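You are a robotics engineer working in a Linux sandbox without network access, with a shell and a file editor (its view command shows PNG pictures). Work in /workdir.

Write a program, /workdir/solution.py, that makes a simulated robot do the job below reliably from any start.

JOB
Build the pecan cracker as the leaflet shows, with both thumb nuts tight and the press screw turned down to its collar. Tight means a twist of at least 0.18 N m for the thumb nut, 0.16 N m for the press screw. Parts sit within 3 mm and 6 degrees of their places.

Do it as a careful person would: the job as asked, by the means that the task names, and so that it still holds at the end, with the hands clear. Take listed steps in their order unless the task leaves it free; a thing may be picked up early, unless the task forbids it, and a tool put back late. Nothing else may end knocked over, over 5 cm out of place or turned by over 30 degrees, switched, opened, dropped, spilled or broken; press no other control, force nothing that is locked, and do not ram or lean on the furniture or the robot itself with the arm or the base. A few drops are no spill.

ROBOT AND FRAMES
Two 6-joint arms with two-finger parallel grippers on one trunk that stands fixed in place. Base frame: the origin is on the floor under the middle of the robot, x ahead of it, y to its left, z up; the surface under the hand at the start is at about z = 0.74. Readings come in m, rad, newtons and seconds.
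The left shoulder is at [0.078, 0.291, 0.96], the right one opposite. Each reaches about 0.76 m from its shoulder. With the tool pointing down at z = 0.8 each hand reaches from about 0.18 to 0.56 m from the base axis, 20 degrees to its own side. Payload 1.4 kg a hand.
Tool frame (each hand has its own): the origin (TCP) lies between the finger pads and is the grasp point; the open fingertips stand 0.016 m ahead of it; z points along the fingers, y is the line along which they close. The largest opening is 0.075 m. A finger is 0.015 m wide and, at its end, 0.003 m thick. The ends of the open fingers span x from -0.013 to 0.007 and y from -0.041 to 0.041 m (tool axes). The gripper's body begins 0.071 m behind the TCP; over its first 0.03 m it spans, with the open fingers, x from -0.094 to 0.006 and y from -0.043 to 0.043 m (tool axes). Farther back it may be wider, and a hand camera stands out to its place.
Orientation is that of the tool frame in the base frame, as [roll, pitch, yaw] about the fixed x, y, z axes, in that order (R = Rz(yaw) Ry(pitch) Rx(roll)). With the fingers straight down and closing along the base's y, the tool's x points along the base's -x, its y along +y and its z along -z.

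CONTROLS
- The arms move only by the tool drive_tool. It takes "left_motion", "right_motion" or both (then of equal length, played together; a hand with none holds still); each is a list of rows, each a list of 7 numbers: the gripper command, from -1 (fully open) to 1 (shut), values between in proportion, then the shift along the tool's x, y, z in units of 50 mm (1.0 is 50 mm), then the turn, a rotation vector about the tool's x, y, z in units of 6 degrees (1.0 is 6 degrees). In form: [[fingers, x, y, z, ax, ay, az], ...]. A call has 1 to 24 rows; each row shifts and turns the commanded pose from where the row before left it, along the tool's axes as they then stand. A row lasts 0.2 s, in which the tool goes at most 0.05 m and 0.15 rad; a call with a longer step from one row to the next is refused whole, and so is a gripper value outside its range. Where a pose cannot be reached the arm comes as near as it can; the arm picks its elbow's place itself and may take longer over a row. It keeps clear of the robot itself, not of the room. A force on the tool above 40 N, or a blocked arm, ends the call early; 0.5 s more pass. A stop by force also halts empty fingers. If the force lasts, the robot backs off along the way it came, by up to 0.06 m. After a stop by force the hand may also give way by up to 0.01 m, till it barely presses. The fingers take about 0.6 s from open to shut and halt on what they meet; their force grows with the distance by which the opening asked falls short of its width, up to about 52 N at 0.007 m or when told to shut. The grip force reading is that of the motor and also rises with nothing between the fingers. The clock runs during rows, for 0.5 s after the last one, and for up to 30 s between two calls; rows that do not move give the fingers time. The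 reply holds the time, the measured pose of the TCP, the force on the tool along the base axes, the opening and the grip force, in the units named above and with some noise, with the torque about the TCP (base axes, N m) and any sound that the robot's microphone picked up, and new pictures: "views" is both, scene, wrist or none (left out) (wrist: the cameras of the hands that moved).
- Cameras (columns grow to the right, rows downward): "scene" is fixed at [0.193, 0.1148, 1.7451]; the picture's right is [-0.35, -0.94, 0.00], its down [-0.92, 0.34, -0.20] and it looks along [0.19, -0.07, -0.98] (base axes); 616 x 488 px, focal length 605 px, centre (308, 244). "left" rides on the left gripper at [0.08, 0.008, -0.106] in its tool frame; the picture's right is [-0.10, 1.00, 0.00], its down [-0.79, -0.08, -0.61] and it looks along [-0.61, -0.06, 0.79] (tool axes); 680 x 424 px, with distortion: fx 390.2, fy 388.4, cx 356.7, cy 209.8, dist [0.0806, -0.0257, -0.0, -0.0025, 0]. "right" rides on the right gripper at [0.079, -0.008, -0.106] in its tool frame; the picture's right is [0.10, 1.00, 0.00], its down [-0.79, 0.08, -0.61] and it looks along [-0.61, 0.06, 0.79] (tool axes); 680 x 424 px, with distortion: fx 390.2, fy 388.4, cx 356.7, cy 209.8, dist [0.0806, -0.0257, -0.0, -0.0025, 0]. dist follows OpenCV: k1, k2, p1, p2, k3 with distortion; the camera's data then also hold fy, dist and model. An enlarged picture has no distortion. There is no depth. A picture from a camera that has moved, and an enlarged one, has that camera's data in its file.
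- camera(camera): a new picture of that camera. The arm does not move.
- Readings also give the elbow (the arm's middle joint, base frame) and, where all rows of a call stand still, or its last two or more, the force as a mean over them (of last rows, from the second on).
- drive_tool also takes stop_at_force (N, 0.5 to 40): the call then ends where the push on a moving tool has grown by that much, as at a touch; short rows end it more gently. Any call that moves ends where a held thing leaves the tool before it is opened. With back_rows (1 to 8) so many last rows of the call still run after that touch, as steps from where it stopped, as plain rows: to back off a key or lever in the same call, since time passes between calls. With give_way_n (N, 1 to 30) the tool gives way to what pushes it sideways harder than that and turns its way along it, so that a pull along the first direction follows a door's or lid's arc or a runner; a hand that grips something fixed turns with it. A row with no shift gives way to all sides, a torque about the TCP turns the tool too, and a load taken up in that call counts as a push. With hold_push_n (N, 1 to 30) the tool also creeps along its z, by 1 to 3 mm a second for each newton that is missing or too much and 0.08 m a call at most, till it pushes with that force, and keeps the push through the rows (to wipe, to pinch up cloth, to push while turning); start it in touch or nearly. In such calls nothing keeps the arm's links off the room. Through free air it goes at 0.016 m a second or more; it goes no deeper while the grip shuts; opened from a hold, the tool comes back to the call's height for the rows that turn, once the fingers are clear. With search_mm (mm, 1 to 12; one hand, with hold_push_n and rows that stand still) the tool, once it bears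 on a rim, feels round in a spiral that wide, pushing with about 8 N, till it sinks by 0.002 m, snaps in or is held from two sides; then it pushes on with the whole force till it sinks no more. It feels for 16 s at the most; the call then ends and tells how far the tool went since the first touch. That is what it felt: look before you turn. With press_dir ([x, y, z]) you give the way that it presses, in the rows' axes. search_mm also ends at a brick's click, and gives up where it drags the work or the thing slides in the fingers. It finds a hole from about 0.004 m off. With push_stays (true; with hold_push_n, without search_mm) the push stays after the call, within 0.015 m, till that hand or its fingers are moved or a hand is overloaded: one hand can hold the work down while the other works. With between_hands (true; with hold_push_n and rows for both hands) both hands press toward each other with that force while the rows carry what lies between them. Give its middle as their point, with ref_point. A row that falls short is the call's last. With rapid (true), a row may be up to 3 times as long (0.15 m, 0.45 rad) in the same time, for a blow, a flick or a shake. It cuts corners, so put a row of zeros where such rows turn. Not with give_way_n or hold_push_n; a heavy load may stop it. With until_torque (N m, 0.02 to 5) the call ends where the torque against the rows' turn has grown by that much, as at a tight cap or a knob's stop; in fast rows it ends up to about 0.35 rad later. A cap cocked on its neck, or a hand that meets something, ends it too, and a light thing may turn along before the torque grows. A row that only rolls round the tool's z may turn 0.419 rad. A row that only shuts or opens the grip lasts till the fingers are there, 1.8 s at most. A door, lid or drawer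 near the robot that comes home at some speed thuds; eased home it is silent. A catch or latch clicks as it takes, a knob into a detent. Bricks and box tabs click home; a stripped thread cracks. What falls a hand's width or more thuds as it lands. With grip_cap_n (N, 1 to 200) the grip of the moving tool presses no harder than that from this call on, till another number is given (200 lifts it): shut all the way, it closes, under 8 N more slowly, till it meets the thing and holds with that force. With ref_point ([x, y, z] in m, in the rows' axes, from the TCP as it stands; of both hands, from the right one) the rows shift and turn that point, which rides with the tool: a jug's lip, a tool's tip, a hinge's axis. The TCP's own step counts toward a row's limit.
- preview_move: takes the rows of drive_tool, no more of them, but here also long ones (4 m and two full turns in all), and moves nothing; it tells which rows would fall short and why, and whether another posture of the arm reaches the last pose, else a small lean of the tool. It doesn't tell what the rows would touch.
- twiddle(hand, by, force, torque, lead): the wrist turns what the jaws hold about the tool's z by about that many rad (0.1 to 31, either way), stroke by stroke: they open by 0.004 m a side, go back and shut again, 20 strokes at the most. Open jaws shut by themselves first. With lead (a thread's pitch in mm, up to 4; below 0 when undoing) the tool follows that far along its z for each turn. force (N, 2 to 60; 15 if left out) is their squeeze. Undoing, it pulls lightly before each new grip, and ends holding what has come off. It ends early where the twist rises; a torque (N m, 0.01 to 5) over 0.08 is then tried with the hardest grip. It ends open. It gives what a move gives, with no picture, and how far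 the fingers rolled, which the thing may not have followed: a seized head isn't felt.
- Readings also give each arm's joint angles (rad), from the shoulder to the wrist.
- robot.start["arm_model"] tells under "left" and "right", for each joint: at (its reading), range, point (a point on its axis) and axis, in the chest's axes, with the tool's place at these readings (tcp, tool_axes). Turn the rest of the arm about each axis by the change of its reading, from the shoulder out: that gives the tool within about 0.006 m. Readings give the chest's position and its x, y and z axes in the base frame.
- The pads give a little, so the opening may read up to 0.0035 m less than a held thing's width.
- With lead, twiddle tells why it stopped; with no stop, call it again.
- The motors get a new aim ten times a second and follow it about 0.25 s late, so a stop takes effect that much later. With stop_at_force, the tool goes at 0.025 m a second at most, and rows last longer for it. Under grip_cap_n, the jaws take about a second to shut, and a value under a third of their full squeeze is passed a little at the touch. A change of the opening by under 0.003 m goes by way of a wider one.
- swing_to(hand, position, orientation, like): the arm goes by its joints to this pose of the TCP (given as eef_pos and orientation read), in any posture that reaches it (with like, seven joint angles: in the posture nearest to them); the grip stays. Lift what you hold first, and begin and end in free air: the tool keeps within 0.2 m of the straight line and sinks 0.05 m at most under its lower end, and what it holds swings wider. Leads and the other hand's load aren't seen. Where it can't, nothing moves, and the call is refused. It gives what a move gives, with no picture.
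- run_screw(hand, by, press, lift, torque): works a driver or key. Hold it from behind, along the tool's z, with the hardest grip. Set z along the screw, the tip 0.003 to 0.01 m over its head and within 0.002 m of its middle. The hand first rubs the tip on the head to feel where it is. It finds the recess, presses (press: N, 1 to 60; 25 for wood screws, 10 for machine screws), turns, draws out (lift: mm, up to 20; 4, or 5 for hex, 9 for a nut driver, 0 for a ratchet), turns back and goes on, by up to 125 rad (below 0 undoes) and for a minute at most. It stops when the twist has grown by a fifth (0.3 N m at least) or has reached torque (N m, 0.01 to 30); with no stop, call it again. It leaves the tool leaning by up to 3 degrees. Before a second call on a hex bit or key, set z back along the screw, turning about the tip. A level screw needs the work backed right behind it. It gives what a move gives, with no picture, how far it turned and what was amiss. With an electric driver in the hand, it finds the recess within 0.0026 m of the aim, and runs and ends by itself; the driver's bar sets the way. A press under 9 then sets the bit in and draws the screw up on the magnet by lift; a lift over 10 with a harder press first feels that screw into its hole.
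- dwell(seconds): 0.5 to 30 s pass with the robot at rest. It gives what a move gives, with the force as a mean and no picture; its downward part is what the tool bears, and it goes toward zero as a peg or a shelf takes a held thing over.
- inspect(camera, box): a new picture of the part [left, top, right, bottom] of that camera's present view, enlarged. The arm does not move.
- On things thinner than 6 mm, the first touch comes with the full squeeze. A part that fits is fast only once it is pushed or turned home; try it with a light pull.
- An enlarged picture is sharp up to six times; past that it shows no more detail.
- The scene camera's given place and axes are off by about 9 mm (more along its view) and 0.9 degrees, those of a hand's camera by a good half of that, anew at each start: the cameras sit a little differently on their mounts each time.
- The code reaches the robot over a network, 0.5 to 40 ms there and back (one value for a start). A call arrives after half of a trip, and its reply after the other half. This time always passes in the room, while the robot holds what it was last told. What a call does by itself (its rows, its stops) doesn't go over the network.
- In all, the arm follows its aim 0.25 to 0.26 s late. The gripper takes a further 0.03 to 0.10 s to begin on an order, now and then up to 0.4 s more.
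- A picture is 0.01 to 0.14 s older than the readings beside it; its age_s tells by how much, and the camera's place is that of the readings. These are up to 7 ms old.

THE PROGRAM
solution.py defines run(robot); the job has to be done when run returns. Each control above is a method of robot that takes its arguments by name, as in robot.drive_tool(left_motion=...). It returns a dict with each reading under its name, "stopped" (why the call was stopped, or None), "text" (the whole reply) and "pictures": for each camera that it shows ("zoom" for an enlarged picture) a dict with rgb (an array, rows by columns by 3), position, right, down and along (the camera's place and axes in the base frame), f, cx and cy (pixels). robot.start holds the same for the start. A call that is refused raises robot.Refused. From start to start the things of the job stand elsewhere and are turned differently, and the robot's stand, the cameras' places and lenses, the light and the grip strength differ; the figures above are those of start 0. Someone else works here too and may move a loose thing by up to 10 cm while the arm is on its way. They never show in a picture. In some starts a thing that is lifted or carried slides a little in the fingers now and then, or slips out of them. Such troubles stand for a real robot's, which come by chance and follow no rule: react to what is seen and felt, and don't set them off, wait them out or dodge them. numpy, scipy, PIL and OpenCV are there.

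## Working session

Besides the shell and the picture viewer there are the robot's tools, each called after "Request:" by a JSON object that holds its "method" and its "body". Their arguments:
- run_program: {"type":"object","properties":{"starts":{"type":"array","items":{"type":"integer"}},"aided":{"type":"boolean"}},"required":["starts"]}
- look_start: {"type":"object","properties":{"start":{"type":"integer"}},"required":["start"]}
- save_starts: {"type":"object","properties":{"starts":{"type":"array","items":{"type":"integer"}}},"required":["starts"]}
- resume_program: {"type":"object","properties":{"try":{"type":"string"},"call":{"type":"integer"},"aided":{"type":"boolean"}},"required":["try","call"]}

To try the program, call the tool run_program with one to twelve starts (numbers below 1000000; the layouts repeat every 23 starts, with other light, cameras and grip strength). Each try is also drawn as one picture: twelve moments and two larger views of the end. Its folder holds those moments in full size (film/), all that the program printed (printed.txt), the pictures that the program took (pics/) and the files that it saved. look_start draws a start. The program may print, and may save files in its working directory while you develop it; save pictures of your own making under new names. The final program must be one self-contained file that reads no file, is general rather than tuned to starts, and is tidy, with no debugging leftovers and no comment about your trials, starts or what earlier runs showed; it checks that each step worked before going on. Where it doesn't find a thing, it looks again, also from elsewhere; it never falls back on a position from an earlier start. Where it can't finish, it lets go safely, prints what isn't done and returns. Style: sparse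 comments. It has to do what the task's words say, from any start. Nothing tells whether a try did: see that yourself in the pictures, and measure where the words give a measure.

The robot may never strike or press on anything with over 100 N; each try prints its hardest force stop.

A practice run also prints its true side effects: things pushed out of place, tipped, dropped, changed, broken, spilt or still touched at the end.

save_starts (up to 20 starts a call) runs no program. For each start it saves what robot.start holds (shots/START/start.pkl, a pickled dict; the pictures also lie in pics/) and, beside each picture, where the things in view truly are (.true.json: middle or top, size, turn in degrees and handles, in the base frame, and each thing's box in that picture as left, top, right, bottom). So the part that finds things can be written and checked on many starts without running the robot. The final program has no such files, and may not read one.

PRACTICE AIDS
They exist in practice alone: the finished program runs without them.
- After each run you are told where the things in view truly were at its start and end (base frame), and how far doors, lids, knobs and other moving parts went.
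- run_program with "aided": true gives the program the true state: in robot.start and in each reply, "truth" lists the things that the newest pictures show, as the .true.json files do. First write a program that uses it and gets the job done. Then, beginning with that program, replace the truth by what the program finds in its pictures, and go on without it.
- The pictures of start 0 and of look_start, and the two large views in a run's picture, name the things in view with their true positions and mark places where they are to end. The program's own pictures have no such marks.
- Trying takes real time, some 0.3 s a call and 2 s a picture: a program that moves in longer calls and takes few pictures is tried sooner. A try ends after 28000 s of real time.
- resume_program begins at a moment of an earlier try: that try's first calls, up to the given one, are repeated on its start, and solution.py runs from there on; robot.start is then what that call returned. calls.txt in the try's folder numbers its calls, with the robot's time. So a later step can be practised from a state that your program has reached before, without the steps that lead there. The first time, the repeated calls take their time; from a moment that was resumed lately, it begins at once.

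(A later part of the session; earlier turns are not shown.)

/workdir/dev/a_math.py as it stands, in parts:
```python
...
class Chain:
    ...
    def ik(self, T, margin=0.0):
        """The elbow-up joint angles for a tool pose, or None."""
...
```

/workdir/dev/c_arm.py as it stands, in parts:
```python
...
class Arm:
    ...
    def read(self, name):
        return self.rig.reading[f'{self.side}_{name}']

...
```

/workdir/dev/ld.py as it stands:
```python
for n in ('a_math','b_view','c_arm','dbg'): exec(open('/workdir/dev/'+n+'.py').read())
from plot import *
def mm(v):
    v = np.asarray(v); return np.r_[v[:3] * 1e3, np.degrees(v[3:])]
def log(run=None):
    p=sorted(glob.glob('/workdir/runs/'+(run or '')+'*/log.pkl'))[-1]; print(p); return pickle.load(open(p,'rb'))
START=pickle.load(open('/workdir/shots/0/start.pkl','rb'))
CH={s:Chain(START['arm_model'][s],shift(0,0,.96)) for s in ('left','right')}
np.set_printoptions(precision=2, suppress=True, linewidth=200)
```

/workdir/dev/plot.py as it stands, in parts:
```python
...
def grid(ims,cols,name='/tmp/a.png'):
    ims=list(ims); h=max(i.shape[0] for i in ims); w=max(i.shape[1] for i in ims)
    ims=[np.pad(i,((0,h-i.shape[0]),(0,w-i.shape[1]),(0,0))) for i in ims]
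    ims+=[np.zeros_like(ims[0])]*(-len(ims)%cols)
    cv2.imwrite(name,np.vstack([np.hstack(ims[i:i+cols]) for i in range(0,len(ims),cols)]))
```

```bash
cd /workdir/runs/012_start3; cut -c1-200 printed.txt | head -22; cd ../../dev; python3 - <<'E'
exec(open('ld.py').read())
L=log('012')
print([x for x in L[-2]['r']['text'].split('\n') if 'reach' in x], np.degrees(L[-2]['arms']['right']['q']), L[-2]['arms']['right']['pose'][:3,3])
for i in range(62,100):
    l=L[i]
    if l['name']=='drive_tool':
        a=l['arms']['left']; aim=L[i+1]['arms']['left']['aim']; d=a['q']-L[i-1]['arms']['left']['q']
        print(i,'dq',np.degrees(d),'lag',np.degrees(CH['left'].ik(aim)-a['q']),'lead',np.degrees(a['lead'][0]),np.degrees(a['lead'][1]))
ims=[list(l['pics'].values())[0]['rgb'][::1,::1,::-1] for l in L[-25:] if l['pics']]
grid([cv2.resize(i,None,fx=.7,fy=.7) for i in ims],3)
E
```

```text
tips True 1.8082916890941976
mount [ 1.65  6.3   2.76  0.19 -0.02  0.29] off [-0.25  0.11 -0.15  1.12  0.22  1.01] play [ 0.19  0.02 -0.01  0.08  0.07  0.08] root [ 1.23  0.22 -1.05] base [375.97 -11.   -49.08] 740.4654005082787
tips True 1.8017355212180197
mount [ -2.79  -0.13 -11.03   0.25   0.1   -0.05] off [ 0.37 -0.53  0.2  -1.58 -0.08 -2.08] play [0.11 0.05 0.01 0.03 0.04 0.05] root [-5.86  1.35 -1.52] base [376.11 -11.05 -49.38] 740.9852463791781
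43 bridge [1.   0.97] [444.24 167.02 739.4 ] -139.2 [ 0.05 -0.1 ]
46 bridge [0.96 0.95] [444.66 166.53 739.12] -139.1 [ 0.01 -0.13]
settled 1 0.67 [ 0.32  0.    0.43  0.02 -0.06  0.03]
48 shut p [445.06 166.33 772.94] lag [-0.14  0.77 -0.1  -0.39 -0.07  0.03] F [0.1, -0.3, 1.8] T [0.0, 0.08, 0.01] w 0.0283 52.8
50 held [0.96 0.95] H [-0.08 -0.16 33.57] change [-0.55  0.05 -0.25 -0.19  0.39 -0.  ] 0.0283 52.8
53 held [0.96 0.91] H [ 0.01 -0.17 33.53] change [ 0.09 -0.   -0.04 -0.    0.15 -0.01] 0.0283 52.9
58 held [0.93 0.9 ] H [-0.02 -0.12 33.58] change [-0.03  0.05  0.05 -0.09  0.21 -0.03] 0.0283 52.9
59 sight left 0.96 273 [-0.93 -2.05 -0.5  -0.23  0.25 -0.17] True 8.0
61 sight left 0.99 216 [ 0.26  0.02  0.03 -0.09  0.09 -0.05] True 2.0
  align 8 1.69 [-0.19 -0.32 -0.94  0.24 -0.1  -0.27]
70 sight left 0.99 205 [ 0.37 -0.44  0.12 -0.09  0.02 -0.06] True 1.5
  align 8 4.7 [-1.55  1.61 -3.38  0.49  0.21  0.16]
79 sight left 0.98 199 [ 0.45  0.33  0.06 -0.03  0.04  0.01] True 2.0
  align 1 1.19 [ 0.08  0.08 -0.47 -0.   -0.43  0.15]
81 sight left 0.98 207 [-0.44  0.16 -0.29 -0.03  0.09 -0.01] True 2.1
  align 8 4.64 [-1.72  1.42 -2.75  0.41 -0.22 -0.04]
90 sight left 0.97 205 [ 0.38 -0.83 -0.15 -0.09  0.04 -0.06] True 4.6
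  align 8 2.08 [ 0.38 -0.26 -0.18 -0.12 -0.75  0.06]
/workdir/runs/012_start3/log.pkl
["right hand out of reach, approached as far as the arm can: row 5 (row 5: the arm would meet the robot's body; short by 0.012 m and 0.0 rad)"] [ 67.    13.81 117.72  48.78  88.97 -56.49] [ 0.2  -0.06  0.86]
62 dq [-0.08 -0.    0.    0.46 -0.04 -0.01] lag [ 0.06 -1.57 -0.18  0.33 -0.79  0.03] lead [-0.42 -1.88 -0.9  -0.54 -0.84 -0.63] [0.4  1.16 0.7  0.65 0.68 0.62]
63 dq [-0.15 -0.02 -0.01 -0.39 -0.01  0.05] lag [ 0.13 -1.62 -0.17 -0.18 -0.81 -0.04] lead [-0.42 -1.95 -0.9  -0.54 -0.91 -0.63] [0.4  1.16 0.7  0.57 0.68 0.62]
64 dq [ 0.01  0.06  0.    0.01 -0.05 -0.35] lag [-0.03 -0.46 -0.18  0.09 -0.79 -0.31] lead [-0.42 -2.02 -0.9  -0.48 -0.97 -0.63] [0.4  1.16 0.7  0.57 0.68 0.62]
65 dq [ 0.01 -0.06 -0.    0.04  0.09  0.37] lag [-0.03 -1.67 -0.17  0.06 -0.24  0.33] lead [-0.42 -2.02 -0.9  -0.48 -0.99 -0.58] [0.4  1.16 0.7  0.57 0.68 0.62]
66 dq [ 0.07 -0.02 -0.    0.02  0.   -0.03] lag [-0.09 -1.71 -0.18  0.08 -0.15  0.04] lead [-0.42 -2.08 -0.9  -0.48 -0.99 -0.58] [0.4  1.16 0.7  0.57 0.68 0.57]
67 dq [-0.02  0.01  0.07 -0.07  0.   -0.01] lag [-0.01 -0.47 -0.24  0.17 -0.16  0.45] lead [-0.42 -2.14 -0.9  -0.48 -0.99 -0.58] [0.4  1.16 0.7  0.57 0.68 0.57]
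68 dq [ 0.04 -0.06  0.03 -0.03 -0.12 -0.06] lag [-0.06 -1.73 -0.21  0.13 -0.76  0.07] lead [-0.42 -2.14 -0.9  -0.48 -0.99 -0.58] [0.4  1.16 0.7  0.57 0.68 0.59]
70 dq [-0.08 -0.04  0.06 -0.04 -0.01  0.22] lag [ 0.06 -1.76 -0.24  0.14 -0.14  0.36] lead [-0.42 -2.19 -0.9  -0.48 -0.99 -0.58] [0.4  1.16 0.7  0.57 0.68 0.59]
71 dq [-0.07 -0.02  0.01  0.01  0.01 -0.05] lag [ 0.05 -1.8  -0.19  0.08 -0.16  0.05] lead [-0.42 -2.23 -0.9  -0.48 -0.99 -0.58] [0.4  1.16 0.7  0.57 0.68 0.56]
72 dq [ 0.1   0.08 -0.05  0.08  0.   -0.01] lag [-0.12 -0.61 -0.12  0.02 -0.89  0.02] lead [-0.42 -2.27 -0.9  -0.48 -0.99 -0.58] [0.4  1.16 0.7  0.57 0.68 0.56]
73 dq [-0.01 -0.09  0.06 -0.02 -0.   -0.01] lag [-0.01 -1.81 -0.24  0.12 -0.87  0.01] lead [-0.42 -2.27 -0.9  -0.48 -0.99 -0.58] [0.4  1.16 0.7  0.57 0.68 0.56]
74 dq [ 0.06  0.06 -0.03  0.01  0.01 -0.04] lag [-0.08 -0.6  -0.15  0.09 -0.9   0.04] lead [-0.42 -2.31 -0.9  -0.48 -0.99 -0.58] [0.4  1.16 0.7  0.57 0.68 0.56]
75 dq [-0.07 -0.07  0.03 -0.   -0.01  0.03] lag [ 0.05 -1.84 -0.21  0.1  -0.89 -0.03] lead [-0.42 -2.31 -0.9  -0.48 -0.99 -0.58] [0.4  1.16 0.7  0.57 0.68 0.56]
76 dq [ 0.07  0.06 -0.01  0.02  0.01  0.26] lag [-0.1  -0.62 -0.17  0.08 -0.88  0.26] lead [-0.42 -2.34 -0.9  -0.48 -0.99 -0.58] [0.4  1.16 0.7  0.57 0.68 0.56]
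77 dq [-0.   -0.11  0.69 -0.31 -0.04 -0.07] lag [-0.02 -1.84 -0.86  0.41 -0.83 -0.54] lead [-0.42 -2.34 -0.9  -0.48 -0.99 -0.58] [0.4  1.16 0.7  0.57 0.68 0.5 ]
79 dq [ 0.01 -0.5   0.14 -0.5   0.05  0.03] lag [-0.03 -1.75 -0.32 -0.12 -0.2  -0.08] lead [-0.42 -2.36 -0.9  -0.48 -0.99 -0.64] [0.4  1.16 0.7  0.57 0.68 0.5 ]
81 dq [-0.05  0.11 -0.08  0.04  0.02 -0.32] lag [ 0.03 -0.67 -0.1   0.09 -0.17 -0.42] lead [-0.42 -2.34 -0.9  -0.42 -0.99 -0.64] [0.4  1.16 0.7  0.57 0.68 0.5 ]
82 dq [-0.02 -0.03  0.07 -0.04  0.   -0.01] lag [-0.   -0.53 -0.25  0.17 -0.15 -0.45] lead [-0.42 -2.34 -0.9  -0.42 -0.99 -0.62] [0.4  1.16 0.7  0.57 0.68 0.5 ]
83 dq [ 0.03 -0.    0.02  0.01 -0.08  0.02] lag [-0.05 -0.56 -0.19  0.12 -0.77 -0.07] lead [-0.42 -2.34 -0.9  -0.42 -0.99 -0.63] [0.4  1.16 0.7  0.57 0.68 0.5 ]
84 dq [ 0.03  0.02 -0.01  0.04  0.1   0.06] lag [-0.05 -0.58 -0.16  0.09 -0.25  0.41] lead [-0.42 -2.34 -0.9  -0.42 -0.99 -0.63] [0.4  1.16 0.7  0.57 0.68 0.5 ]
85 dq [-0.07  0.02  0.02 -0.01 -0.05  0.2 ] lag [ 0.05 -0.58 -0.2   0.14 -0.1   0.28] lead [-0.42 -2.34 -0.9  -0.42 -0.99 -0.63] [0.4  1.16 0.7  0.57 0.68 0.52]
86 dq [ 0.11 -0.04  0.07 -0.04  0.64 -0.03] lag [-0.13 -0.52 -0.24  0.17 -0.05 -0.02] lead [-0.42 -2.34 -0.9  -0.42 -0.99 -0.63] [0.4  1.16 0.7  0.57 0.68 0.49]
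87 dq [ 0.02 -0.03  0.43 -0.01 -0.13 -0.  ] lag [-0.04 -0.53 -0.6   0.14 -1.2  -0.05] lead [-0.42 -2.34 -0.9  -0.42 -0.99 -0.63] [0.4  1.16 0.7  0.57 0.49 0.49]
88 dq [ 0.02  0.03 -0.05  0.   -0.33  0.01] lag [-0.04 -0.59 -1.14  0.13 -0.84 -0.07] lead [-0.42 -2.34 -0.9  -0.42 -0.99 -0.63] [0.4  1.16 0.7  0.57 0.49 0.49]
90 dq [ 0.01  0.01 -0.05  0.01 -0.08  0.01] lag [-0.03 -0.57 -1.27  0.12 -0.9  -0.07] lead [-0.42 -2.34 -1.06 -0.42 -0.99 -0.63] [0.4  1.16 0.7  0.57 0.49 0.49]
91 dq [-0.05 -0.02 -0.2  -0.01 -0.03  0.02] lag [ 0.03 -0.54 -1.23  0.14 -0.85 -0.08] lead [-0.42 -2.34 -1.22 -0.42 -0.99 -0.63] [0.4  1.16 0.7  0.57 0.49 0.49]
92 dq [-0.01 -0.12  0.07 -0.05  0.04  0.31] lag [-0.01 -1.86 -0.43  0.17 -0.29  0.33] lead [-0.42 -2.34 -1.26 -0.42 -0.99 -0.63] [0.4  1.16 0.7  0.57 0.49 0.49]
93 dq [ 0.    0.07 -0.04  0.04 -0.04 -0.32] lag [-0.02 -0.65 -0.32 -0.45 -0.87 -0.57] lead [-0.42 -2.37 -1.26 -0.42 -0.99 -0.63] [0.4  1.16 0.7  0.57 0.49 0.49]
94 dq [ 0.02  0.    0.03 -0.65 -0.01 -0.08] lag [-0.04 -0.58 -0.39  0.16 -0.85 -0.54] lead [-0.42 -2.37 -1.26 -0.51 -0.99 -0.68] [0.4  1.16 0.7  0.57 0.49 0.49]
95 dq [ 0.02 -0.31  0.15  0.26  0.08  0.11] lag [-0.04 -1.67 -0.51  0.72 -0.33 -0.2 ] lead [-0.42 -2.37 -1.26 -0.36 -0.99 -0.7 ] [0.4  1.16 0.7  0.57 0.49 0.49]
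96 dq [-0.    0.07 -0.05 -0.02 -0.02 -0.41] lag [-0.02 -0.62 -0.3   0.22 -0.22 -0.42] lead [-0.42 -2.31 -1.26 -0.36 -0.99 -0.7 ] [0.4  1.16 0.7  0.67 0.49 0.49]
97 dq [-0.02  0.01  0.    0.06 -0.05  0.4 ] lag [-0.01 -0.55 -0.36  0.69 -0.2   0.33] lead [-0.42 -2.31 -1.26 -0.36 -0.99 -0.66] [0.4  1.16 0.7  0.67 0.49 0.49]
98 dq [ 0.03  0.96 -0.01 -0.01  0.12  0.03] lag [-0.05  1.32 -0.34  0.24 -0.36 -0.1 ] lead [-0.42 -2.31 -1.26 -0.36 -0.99 -0.66] [0.4  1.16 0.7  0.72 0.49 0.49]
99 dq [-0.46  0.14  1.73 -1.86 -0.97 -0.39] lag [-0.22  2.34  2.38 -3.02 -0.43 -0.55] lead [-0.42 -2.31 -1.26 -0.36 -0.99 -0.66] [0.4  1.16 0.7  0.72 0.49 0.49]
```

View /tmp/a.png

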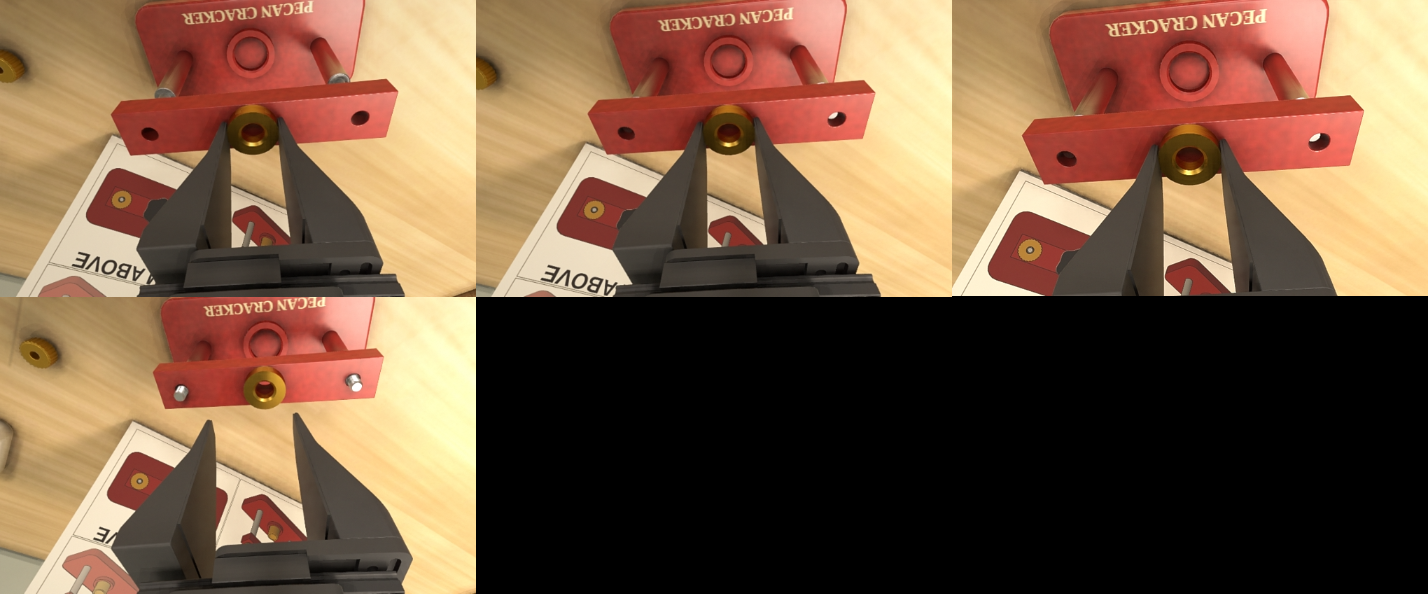

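```bash
cd /workdir; ls; ls dev; cat dev/a_math.py dev/b_view.py
```

```text
dev
pics
runs
shots
solution.py
start0
a_math.py
b_view.py
c_arm.py
cal.pkl
dbg.py
e1.py
e2.py
e3.py
e4.py
e5.py
e6.py
e7.py
e8.py
kin0.py
ld.py
lib0.py
lib1.py
mk.sh
mont.py
plot.py
t1.py
t10.py
t11.py
t12.py
t13.py
t14.py
t15.py
t16.py
t17.py
t18.py
t19.py
t2.py
t20.py
t21.py
t3.py
t4.py
t5.py
t6.py
t7.py
t8.py
t9.py
vis0.py
ws.py
x_dev.py
y_exp.py
"""Builds the pecan cracker: anvil cup, bridge, two thumb nuts, press screw."""
import math

import cv2
import numpy as np
from scipy.spatial.transform import Rotation

rad = np.radians
norm = np.linalg.norm
UP = np.array([0.0, 0.0, 1.0])
DOWN = np.diag([-1.0, 1.0, -1.0])


class Trouble(Exception):
    """A step did not come out as it should."""


# ---------------------------------------------------------------- rigid motions

def rot(v):
    x, y, z = v
    a = math.sqrt(x * x + y * y + z * z)
    K = np.array([[0, -z, y], [z, 0, -x], [-y, x, 0.0]])
    if a < 1e-9:
        return np.eye(3) + K
    return np.eye(3) + math.sin(a) / a * K + (1 - math.cos(a)) / a ** 2 * K @ K


def rotvec(R):
    return Rotation.from_matrix(R).as_rotvec()


def rz(a):
    return rot([0, 0, a])


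def rigid(R=np.eye(3), p=(0, 0, 0)):
    T = np.eye(4)
    T[:3, :3], T[:3, 3] = R, p
    return T


def shift(x=0.0, y=0.0, z=0.0):
    return rigid(p=(x, y, z))


def inv(T):
    return rigid(T[:3, :3].T, -T[:3, :3].T @ T[:3, 3])


def apply(T, X):
    return np.asarray(X, float) @ T[:3, :3].T + T[:3, 3]


def twist(x):
    return rigid(rot(x[3:]), x[:3])


def untwist(T):
    return np.r_[T[:3, 3], rotvec(T[:3, :3])]


def gap(A, B):
    """Shift and turn that lead from pose B to pose A, in the room's axes."""
    return np.r_[A[:3, 3] - B[:3, 3], rotvec(A[:3, :3] @ B[:3, :3].T)]


def wrap(a, period=2 * np.pi):
    return (a + period / 2) % period - period / 2


def yaw_of(T):
    return math.atan2(T[1, 0], T[0, 0])


def tilt_of(T):
    return math.acos(np.clip(T[2, 2], -1, 1))


def hand_axes(heading, pitch=0.0, side=0.0):
    """Fingers down, the camera facing `heading`; pitch swings the fingers that way."""
    return rz(heading) @ rot([0, -pitch, 0]) @ rot([side, 0, 0]) @ DOWN


class Chain:
    """Kinematics of one arm, from the model that the robot gives."""
    JOINTS = [0, 1, 3, 4, 5, 6]
    SQUARE = np.array([0, 0, np.pi / 2, 0, np.pi / 2, 0])

    def __init__(self, model, chest):
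        pick = self.JOINTS
        self.at = np.array(model['at'])[pick]
        self.limits = np.array(model['range'])[pick]
        self.points = apply(chest, np.array(model['point'])[pick])
        axes = np.array(model['axis'])[pick] @ chest[:3, :3].T
        self.axes = axes / norm(axes, axis=1, keepdims=True)
        u, _, v = np.linalg.svd(np.array(model['tool_axes']).T)
        self.tool = chest @ rigid(u @ v, model['tcp'])
        self.square = tool, axes, points = self.frames(self.SQUARE)
        self.wrist = apply(inv(tool), points[5] + axes[5] * (axes[5] @ (points[4] - points[5])))

    def frames(self, q):
        R, t = np.eye(3), np.zeros(3)
        axes, points = np.empty((6, 3)), np.empty((6, 3))
        for i in range(6):
            axes[i], points[i] = R @ self.axes[i], R @ self.points[i] + t
            R = R @ rot(self.axes[i] * (q[i] - self.at[i]))
            t = points[i] - R @ self.points[i]
        return rigid(R, t) @ self.tool, axes, points

    def fk(self, q):
        return self.frames(q)[0]

    def jacobian(self, q, point=None):
        T, axes, points = self.frames(q)
        return np.vstack([np.cross(axes, (T[:3, 3] if point is None else point) - points).T, axes.T])

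    def ik(self, T, margin=0.0):
        """The elbow-up joint angles for a tool pose, or None."""
        tool, axes, points = self.square
        foot = points[0]
        wrist = apply(T, self.wrist) - foot
        bearing = math.atan2(wrist[1], wrist[0])
        R = rz(-bearing) @ T[:3, :3] @ tool[:3, :3].T
        pitch, side, spin = math.atan2(-R[2, 0], R[0, 0]), math.asin(np.clip(R[1, 0], -1, 1)), math.atan2(-R[1, 2], R[1, 1])
        shoulder, elbow, knuckle, middle = (complex(p[0] - foot[0], p[2] - foot[2])
                                            for p in (*points[1:4], apply(tool, self.wrist)))
        upper, fore = elbow - shoulder, knuckle - elbow
        span = complex(norm(wrist[:2]), wrist[2]) - (middle - knuckle) * np.exp(-1j * pitch) - shoulder
        bend = (abs(span) ** 2 + abs(upper) ** 2 - abs(fore) ** 2) / (2 * abs(span) * abs(upper))
        if abs(bend) > 0.998:
            return None
        first = span / abs(span) * abs(upper) * np.exp(1j * math.acos(bend))
        a, b = -np.angle(first / upper), -np.angle((span - first) / fore)
        turns = [bearing * axes[0, 2], a, b - a, wrap(pitch - b), side * axes[4, 2], spin * axes[5, 0]]
        q = self.SQUARE + turns
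        inside = (q > self.limits[:, 0] + margin) & (q < self.limits[:, 1] - margin)
        return q if inside.all() else None


# ---------------------------------------------------------------- pictures

RED, WARM, YELLOW, LIGHT, ANY = range(5)


def tints(rgb):
    """Three hues that do not change in shadow, and the brightness."""
    r, g, b = rgb[..., 0], rgb[..., 1], rgb[..., 2]
    total = r + g + b + 15
    return np.stack([(r - g) / total, (r - b) / total, (g - b) / total, 0.25 * np.log(total)], -1)


def disc(n):
    return cv2.getStructuringElement(cv2.MORPH_ELLIPSE, (n, n))


def grow(mask, n):
    return cv2.dilate(mask.astype(np.uint8), disc(n)) > 0


class View:
    """One picture with its lens; `stated` is the camera's pose as the robot reads it."""

    def __init__(self, picture):
        self.img = picture['rgb'].astype(np.float32)
        self.h, self.w = self.img.shape[:2]
        self.f = np.array([picture['f'], picture.get('fy', picture['f'])])
        self.c = np.array([picture['cx'], picture['cy']]) - 0.5
        self.dist = np.array(picture.get('dist', np.zeros(5)), float)
        u, _, v = np.linalg.svd(np.array([picture['right'], picture['down'], picture['along']]).T)
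        self.stated = rigid(u @ v, picture['position'])
        self.blockers = []

    def project(self, X):
        X = np.asarray(X, float)
        z = np.maximum(X[..., 2], 1e-3)
        x, y = X[..., 0] / z, X[..., 1] / z
        k1, k2, p1, p2, _ = self.dist
        r = np.minimum(x * x + y * y, 1.8)
        k = 1 + k1 * r + k2 * r * r
        return np.stack([x * k + 2 * p1 * x * y + p2 * (r + 2 * x * x),
                         y * k + p1 * (r + 2 * y * y) + 2 * p2 * x * y], -1) * self.f + self.c

    def rays(self, uv):
        uv = np.asarray(uv, float)
        X = np.concatenate([(uv - self.c) / self.f, np.ones(uv.shape[:-1] + (1,))], -1)
        for _ in range(6):
            X[..., :2] += (uv - self.project(X)) / self.f
        return X

    def inside(self, uv, border=3):
        return np.all((uv >= border) & (uv <= np.array([self.w, self.h]) - 1 - border), -1)

    def hidden(self, pad=0.002):
        """The pixels that the hand and what it holds cover."""
        grid = np.stack(np.meshgrid(np.arange(1.5, self.w, 4), np.arange(1.5, self.h, 4)), -1)
        X, mask = self.rays(grid).reshape(-1, 3), np.zeros(grid.shape[:2], np.uint8)
        for shape, pose in self.blockers:
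            for solid in shape.solids:
                mask |= crosses(apply(inv(pose), X), inv(pose)[:3, 3], solid, pad).reshape(mask.shape)
        return cv2.resize(mask, (self.w, self.h), interpolation=cv2.INTER_NEAREST) > 0

    def sample(self, uv, img=None):
        uv = uv.astype(np.float32)
        return cv2.remap(self.img if img is None else img, uv[..., 0], uv[..., 1],
                         cv2.INTER_LINEAR, borderMode=cv2.BORDER_REPLICATE)


# ---------------------------------------------------------------- shapes of the parts

def arc(centre, r, n, start=0.0, end=2 * np.pi):
    a = start + (end - start) * (np.arange(n) + 0.5) / n
    out = np.c_[np.cos(a), np.sin(a), np.zeros(n)]
    return np.asarray(centre) + np.reshape(r, (-1, 1)) * out, out


def segment(a, b, n):
    return np.asarray(a) + np.outer((np.arange(n) + 0.5) / n, np.subtract(b, a))


class Outline:
    """Points on the edges that a shape shows to an eye, with the colour step to expect outward."""

    def __init__(self, eye, fine):
        self.eye, self.fine, self.rows = eye, fine, []

    def add(self, X, out, along, kind, sign, weight=1.0, side=0):
        X = np.asarray(X, float)
        out = np.broadcast_to(out, X.shape)
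        facing = np.sum((self.eye - X) * out, 1) - 0.005
        rows = np.c_[X, out, np.broadcast_to(along, X.shape), np.tile([kind, sign, weight], (len(X), 1))]
        self.rows.append(rows[side * facing >= 0])

    def level(self, X, out, *how, **more):
        self.add(X, out, np.cross(UP, out), *how, **more)

    def ring(self, centre, r, n, *how, **more):
        self.level(*arc(centre, r, n), *how, **more)

    def lobed(self, r, swell, lobes, low, high, n, *how):
        """The silhouette of an upright prism with a wavy rim."""
        a = 2 * np.pi * (np.arange(n) + 0.5) / n
        r, slope = r + swell * np.cos(lobes * a), -lobes * swell * np.sin(lobes * a)
        X, radial = arc(np.zeros(3), r, n)
        out = radial * r[:, None] - np.cross(UP, radial) * slope[:, None]
        out /= norm(out, axis=1, keepdims=True)
        sight = (self.eye - X) / norm(self.eye - X, axis=1, keepdims=True)
        for z, side in ((low, 1), (high, -1)):
            clear = (side * np.sum(sight * out, 1) > -0.03) & (side * np.sum(sight * radial, 1) > -0.03)
            self.level(X[clear] + z * UP, out[clear], *how)

    def flanks(self, centre, r, z0, z1, n, *how):
        d = self.eye[:2] - centre[:2]
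        if norm(d) > 2 * r:
            for s in (-1, 1):
                out = rz(math.atan2(d[1], d[0]) + s * math.acos(r / norm(d)))[:, 0]
                foot = np.r_[centre[:2], 0] + r * out
                self.add(segment(foot + z0 * UP, foot + z1 * UP, n), out, UP, *how)

    def rectangle(self, a, b, corner, z, n, *how, **more):
        for s in (-1, 1):
            self.level(segment([corner - a, s * b, z], [a - corner, s * b, z], n), [0, s, 0], *how, **more)
            self.level(segment([s * a, corner - b, z], [s * a, b - corner, z], max(6, int(n * b / a))),
                       [s, 0, 0], *how, **more)
        for k, (sx, sy) in enumerate([(1, 1), (-1, 1), (-1, -1), (1, -1)] if corner else []):
            self.level(*arc([sx * (a - corner), sy * (b - corner), z], corner, 6, k * np.pi / 2, (k + 1) * np.pi / 2),
                       *how, **more)


def box(a, b, z0, z1, x=0.0):
    return np.array([[1, 0, 0, x + a], [-1, 0, 0, a - x], [0, 1, 0, b], [0, -1, 0, b], [0, 0, 1, z1], [0, 0, -1, -z0]]), None


def can(r, z0, z1, x=0.0):
    return np.array([[0, 0, 1, z1], [0, 0, -1, -z0]]), (x, r)


def crosses(X, eye, solid, pad):
    """Which lines from X to the eye pass through a solid: half spaces, and for a can an upright tube."""
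    planes, tube = solid
    d = eye - X
    rate = d @ planes[:, :3].T
    t = (planes[:, 3] + pad - X @ planes[:, :3].T) / np.where(np.abs(rate) < 1e-9, 1e-9, rate)
    t0, t1 = np.where(rate <= -1e-9, t, 0).max(1).clip(0), np.where(rate > -1e-9, t, 1).min(1).clip(None, 1)
    if tube is None:
        return t1 > t0
    o = X[:, :2] - [tube[0], 0]
    t = np.clip(-np.sum(o * d[:, :2], 1) / (np.sum(d[:, :2] ** 2, 1) + 1e-12), t0, t1)
    return (t1 > t0) & (norm(o + t[:, None] * d[:, :2], axis=1) < tube[1] + pad)


class Fingers:
    """The gripper as its own camera sees it, in the tool's frame."""
    END = 0.016

    def __init__(self, width):
        self.solids = [box(0.05, 0.046, -0.1, -0.059, -0.043)]
        for s in (-1, 1):
            plate = [[1, 0, 0, 0.0065], [0, -s, 0, -width / 2], [0, 0.95 * s, 0.3, 0.95 * width / 2 + 0.0085], [0, 0, -1, 0.06]]
            self.solids += [(np.array(plate + [[0, 0, 1, self.END], [-0.69, 0, 0.72, 0.0165]]), None),
                            (np.array(plate + [[0, 0, 1, -0.005], [-0.47, 0, 0.88, 0.007]]), None)]

    @staticmethod
    def tips(width):
        return np.array([[0.006, s * (width / 2 + 0.0017), 0.0155] for s in (-1, 1)])


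class Base:
    name, radius, height = 'base', 0.1, 0.117
    PLATE, POST, SHOULDER = 0.018, 0.06, 0.0905
    solids = [box(0.09, 0.04, 0, 0.016)] + [
        solid for x in (-POST, POST) for solid in (can(0.0075, 0.018, 0.0905, x), can(0.004, 0.09, 0.1165, x))]

    @staticmethod
    def outline(o):
        o.rectangle(0.0945, 0.0435, 0.016, 0.0161, 36, RED, -1, side=-1)
        for x in (-Base.POST, Base.POST):
            c = np.array([x, 0, 0])
            o.ring(c + Base.SHOULDER * UP, 0.0074, 24, WARM, 1)
            o.flanks(c, 0.0038, 0.107, 0.115, 6, WARM, 1)
            o.ring(c + Base.height * UP, 0.003, 14, WARM, 1, side=-1)
            if o.fine:
                o.flanks(c, 0.0074, 0.025, 0.087, 12, ANY, 0, 0.5)
                o.ring(c + 0.0182 * UP, 0.0074, 14, ANY, 0, 0.5, side=1)
        if o.fine:
            o.ring(0.025 * UP, 0.021, 48, LIGHT, -1, 0.7)
            o.ring(0.025 * UP, 0.0159, 40, LIGHT, 1, 0.7)


G = dict(cr=.014, ch=.02545, ci=.0111, cz=.026, cb=.00055, co=.013, bl=.077, bw=.01485, bh=.016, hr=.0047, ur=.0146, uz=.0241, ui=.008, bb=.0003,
         nr=.01365, na=.00035, nz=.0161, nf=.01243, nh=.017, ni=.00435, nb=.00382, nj=.005,
         kr=.022, ka=.00148, kz=.072, kb=.059, sr=.0049, s0=.0017, lr=.0109, lz=.0409)


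class Cup:
    name, radius, height, period = 'anvil cup', 0.014, 0.026, None
    solids = [can(0.014, 0, 0.0255)]

    @staticmethod
    def outline(o):
        o.ring(G['ch'] * UP, G['cr'], 48, YELLOW, -1, side=-1)
        o.ring(G['cb'] * UP, G['cr'], 48, YELLOW, -1, side=1)
        o.flanks(np.zeros(3), G['cr'], 0.002, 0.024, 12, YELLOW, -1)
        if o.fine:
            o.ring(G['cz'] * UP, G['ci'], 48, ANY, 0)


class Bridge:
    name, radius, height, period = 'bridge', 0.078, 0.024, np.pi
    BAR = 0.016
    solids = [box(0.077, 0.015, 0, BAR), can(0.014, BAR, 0.024)]

    @staticmethod
    def outline(o):
        o.rectangle(G['bl'], G['bw'], 0, G['bh'], 36, RED, -1, side=-1)
        o.rectangle(G['bl'], G['bw'], 0, G['bb'], 36, RED, -1, 0.5, side=1)
        o.ring(G['uz'] * UP, G['ur'], 36, YELLOW, -1, side=-1)
        for x in (-Base.POST, Base.POST):
            o.ring([x, 0, G['bh']], G['hr'], 20, LIGHT, 1)
        if o.fine:
            o.rectangle(G['bl'], G['bw'], 0, G['bh'], 36, ANY, 0, 0.7, side=1)
            o.ring(G['uz'] * UP, G['ur'], 36, ANY, 0, side=1)
            o.ring(G['uz'] * UP, G['ui'], 28, ANY, 0, 0.7)


class Nut:
    name, radius, height, period = 'thumb nut', 0.014, 0.017, np.pi / 12
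    solids = [can(0.0132, 0.003, 0.016)]

    @staticmethod
    def outline(o):
        o.lobed(G['nr'], G['na'], 24, G['nb'], G['nz'], 144, YELLOW, -1)
        if o.fine:
            o.ring(G['nh'] * UP, G['ni'], 28, ANY, 0, 0.5)
            o.ring(G['nh'] * UP, G['nf'], 48, ANY, 0, 0.5)


class Screw:
    name, radius, height, period = 'press screw', 0.0235, 0.075, np.pi / 3
    solids = [can(0.0205, 0.058, 0.072), can(0.011, 0.038, 0.058), can(0.005, 0, 0.038)]

    @staticmethod
    def outline(o):
        o.lobed(G['kr'], G['ka'], 6, G['kb'], G['kz'], 96, LIGHT, 1)
        if o.fine:
            o.flanks(np.zeros(3), G['sr'], 0.002, 0.026, 12, ANY, 0, 0.7)
            o.ring(G['s0'] * UP, G['sr'], 16, ANY, 0, 0.5, side=1)
            o.ring(G['lz'] * UP, G['lr'], 32, ANY, 0, 0.5, side=1)


class Edges:
    """The visible edge points of some placed shapes, as seen from `eye`, in their common frame."""

    def __init__(self, shapes, eye, fine, blockers=()):
        rows = []
        for i, (shape, pose) in enumerate(shapes):
            o = Outline(apply(inv(pose), eye), fine)
            shape.outline(o)
            r = np.vstack(o.rows)
            r[:, :3], r[:, 3:6], r[:, 6:9] = apply(pose, r[:, :3]), r[:, 3:6] @ pose[:3, :3].T, r[:, 6:9] @ pose[:3, :3].T
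            for k, (other, where) in enumerate([*shapes, *blockers]):
                back = inv(where)
                for solid in other.solids:
                    r = r[~crosses(apply(back, r[:, :3]), apply(back, eye), solid, 0.001 if k >= len(shapes) else -0.0005)]
            rows.append(np.c_[r, np.full(len(r), i)])
        r = np.vstack(rows)
        self.X, self.out, self.along = r[:, :3], r[:, 3:6], r[:, 6:9]
        self.kind, self.sign, self.weight, self.owner = r[:, 9].astype(int), r[:, 10], r[:, 11], r[:, 12].astype(int)

    def in_picture(self, view, M):
        P, R = apply(M, self.X), M[:3, :3]
        uv = view.project(P)
        t = view.project(P + 1e-4 * self.along @ R.T) - uv
        t /= norm(t, axis=1, keepdims=True) + 1e-12
        n = np.c_[t[:, 1], -t[:, 0]]
        n *= np.sign(np.sum(n * (view.project(P + 1e-4 * self.out @ R.T) - uv), 1))[:, None]
        return uv, n, t, view.inside(uv) & (P[:, 2] > 0.02)

    def seek(self, view, uv, n, t, reach):
        """How far along each normal the picture's edge lies, and how strong it is."""
        step = max(0.5, reach / 14)
        k, g = int(np.ceil(reach / step)), max(1, round(1 / step))
        s = np.arange(-k - g, k + g + 1) * step
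        line = uv[:, None] + s[None, :, None] * n[:, None]
        c = sum(view.sample(line + a * t[:, None]) for a in (-1.5, 0, 1.5)) / 3
        F, s, i = tints(c), s[g:-g], np.arange(len(uv))
        sharp = norm(c[:, 2 * g:] - c[:, :-2 * g], axis=2) / (c.sum(2).mean(1, keepdims=True) + 15)
        signed = (F[:, 2 * g:] - F[:, :-2 * g])[i, :, np.minimum(self.kind, LIGHT)] * self.sign[:, None]
        v = np.where((self.kind == ANY)[:, None], sharp, signed)
        peak = np.zeros(v.shape, bool)
        peak[:, 1:-1] = (v[:, 1:-1] >= v[:, :-2]) & (v[:, 1:-1] > v[:, 2:])
        j = np.clip(np.argmax(np.where(peak, v * np.exp(-(s / reach) ** 2), 0), 1), 1, len(s) - 2)
        a, b, c = v[i, j - 1], v[i, j], v[i, j + 1]
        off = s[j] + step * np.clip(0.5 * (a - c) / np.minimum(a - 2 * b + c, -1e-9), -0.5, 0.5)
        return off, np.where(peak[i, j], b, 0)


class Fit:
    """Lays the shapes' edges on a picture. M is their pose in the camera's frame."""

    def __init__(self, view, M, shapes, spread, reaches=(10, 6, 4, 3, 2, 2), blockers=(), prior=None):
        prior = M if prior is None else prior
        stiff = np.diag(1 / np.square(spread))
        for reach in reaches:
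            near = [(shape, inv(M) @ pose) for shape, pose in [*view.blockers, *blockers]]
            edges = Edges(shapes, inv(M)[:3, 3], reach <= 3, near)
            if len(edges.X) < 6:
                self.M, self.score, self.seen, self.info = M, 0.0, 0, np.zeros((6, 6))
                return
            uv, n, t, ok = edges.in_picture(view, M)
            off, strength = edges.seek(view, uv, n, t, reach)
            found, target = ok & (strength > 0.012), uv + off[:, None] * n
            trust, c = found * edges.weight * np.clip(strength / 0.04, 0, 1), max(0.5, reach / 4)
            for power in (1, 1, 2, 2):
                P = apply(M, edges.X)
                uv = view.project(P)
                miss = np.sum((target - uv) * n, 1)
                pull = np.stack([np.sum((view.project(P + 1e-5 * a) - uv) * n, 1) / 1e-5 for a in M[:3, :3].T], 1)
                J = np.c_[pull, np.cross(edges.X, pull)]
                w = trust / (1 + (miss / c) ** 2) ** power / (2 * c) ** 2
                self.info = J.T @ (J * w[:, None])
                M = M @ twist(np.linalg.solve(self.info + stiff, J.T @ (w * miss) - stiff @ untwist(inv(prior) @ M)))
        self.M, self.edges, self.uv, self.ok, self.hit = M, edges, uv, ok, found & (np.abs(miss) < 1)
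        self.miss, self.n, self.w = miss, n, w
        self.seen = int(ok.sum())
        self.score = self.hit.sum() / max(self.seen, 1)


def slide(view, M, shapes, span, blockers=(), blur=2):
    """Slides the shapes over the picture to where their edges fit best."""
    if not hasattr(view, 'slopes'):
        F = cv2.GaussianBlur(tints(view.img), (0, 0), blur)
        clear = ~view.hidden()[..., None]
        view.slopes = [np.pad(cv2.Sobel(F, -1, *d, scale=blur / 8) * clear, ((1, 1), (1, 1), (0, 0))) for d in ((1, 0), (0, 1))]
    edges = Edges(shapes, inv(M)[:3, 3], False, [(shape, inv(M) @ pose) for shape, pose in blockers])
    if len(edges.X) < 6:
        return M, 0.0
    uv, n, _, _ = edges.in_picture(view, M)
    steps = np.arange(-span, span + 1, blur)
    moves = np.stack(np.meshgrid(steps, steps), -1).reshape(-1, 1, 2)
    at = np.clip(np.round(uv).astype(int) + moves + 1, 0, [view.w + 1, view.h + 1])
    gx, gy = (g[at[..., 1], at[..., 0], edges.kind] for g in view.slopes)
    score = np.clip((gx * n[:, 0] + gy * n[:, 1]) * edges.sign, 0, 0.04) @ edges.weight / (0.04 * edges.weight.sum())
    best, middle = np.argmax(score), uv.mean(0)
    a, b = view.rays(np.array([middle, middle + moves[best, 0]]))
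    return rigid(rot(np.cross(a, b) / norm(a) / norm(b))) @ M, score[best]


def fingertips(views, expected):
    """The pixels of the fingertips, from pictures with different backgrounds."""
    img, tips = np.percentile([v.img[..., 0] for v in views], 75, axis=0).astype(np.float32), []
    for u, v in expected.astype(int):
        window = img[v - 50:v + 70, u - 60:u + 60]
        dark = cv2.morphologyEx((window < 0.55 * np.percentile(window, 80)).astype(np.uint8), cv2.MORPH_OPEN, disc(3))
        labels = cv2.connectedComponents(dark)[1]
        ys, xs = np.nonzero(labels == 1 + np.argmax(np.bincount(labels[-10:].ravel(), minlength=2)[1:]))
        if not len(ys):
            return None
        x, y = int(xs[ys < ys.min() + 3].mean() + u - 60), int(ys.min() + v - 50)
        patch = cv2.resize(cv2.getRectSubPix(img, (25, 21), (x, y + 2)), None, fx=8, fy=8, interpolation=cv2.INTER_CUBIC)
        ys, xs = np.nonzero(patch <= (np.median(patch[:40]) + np.percentile(patch, 3)) / 2)
        tips.append([(xs[ys < ys.min() + 24].mean() + 0.5) / 8 - 12.5 + x, ys.min() / 8 - 8.5 + y])
    return np.array(tips)
```

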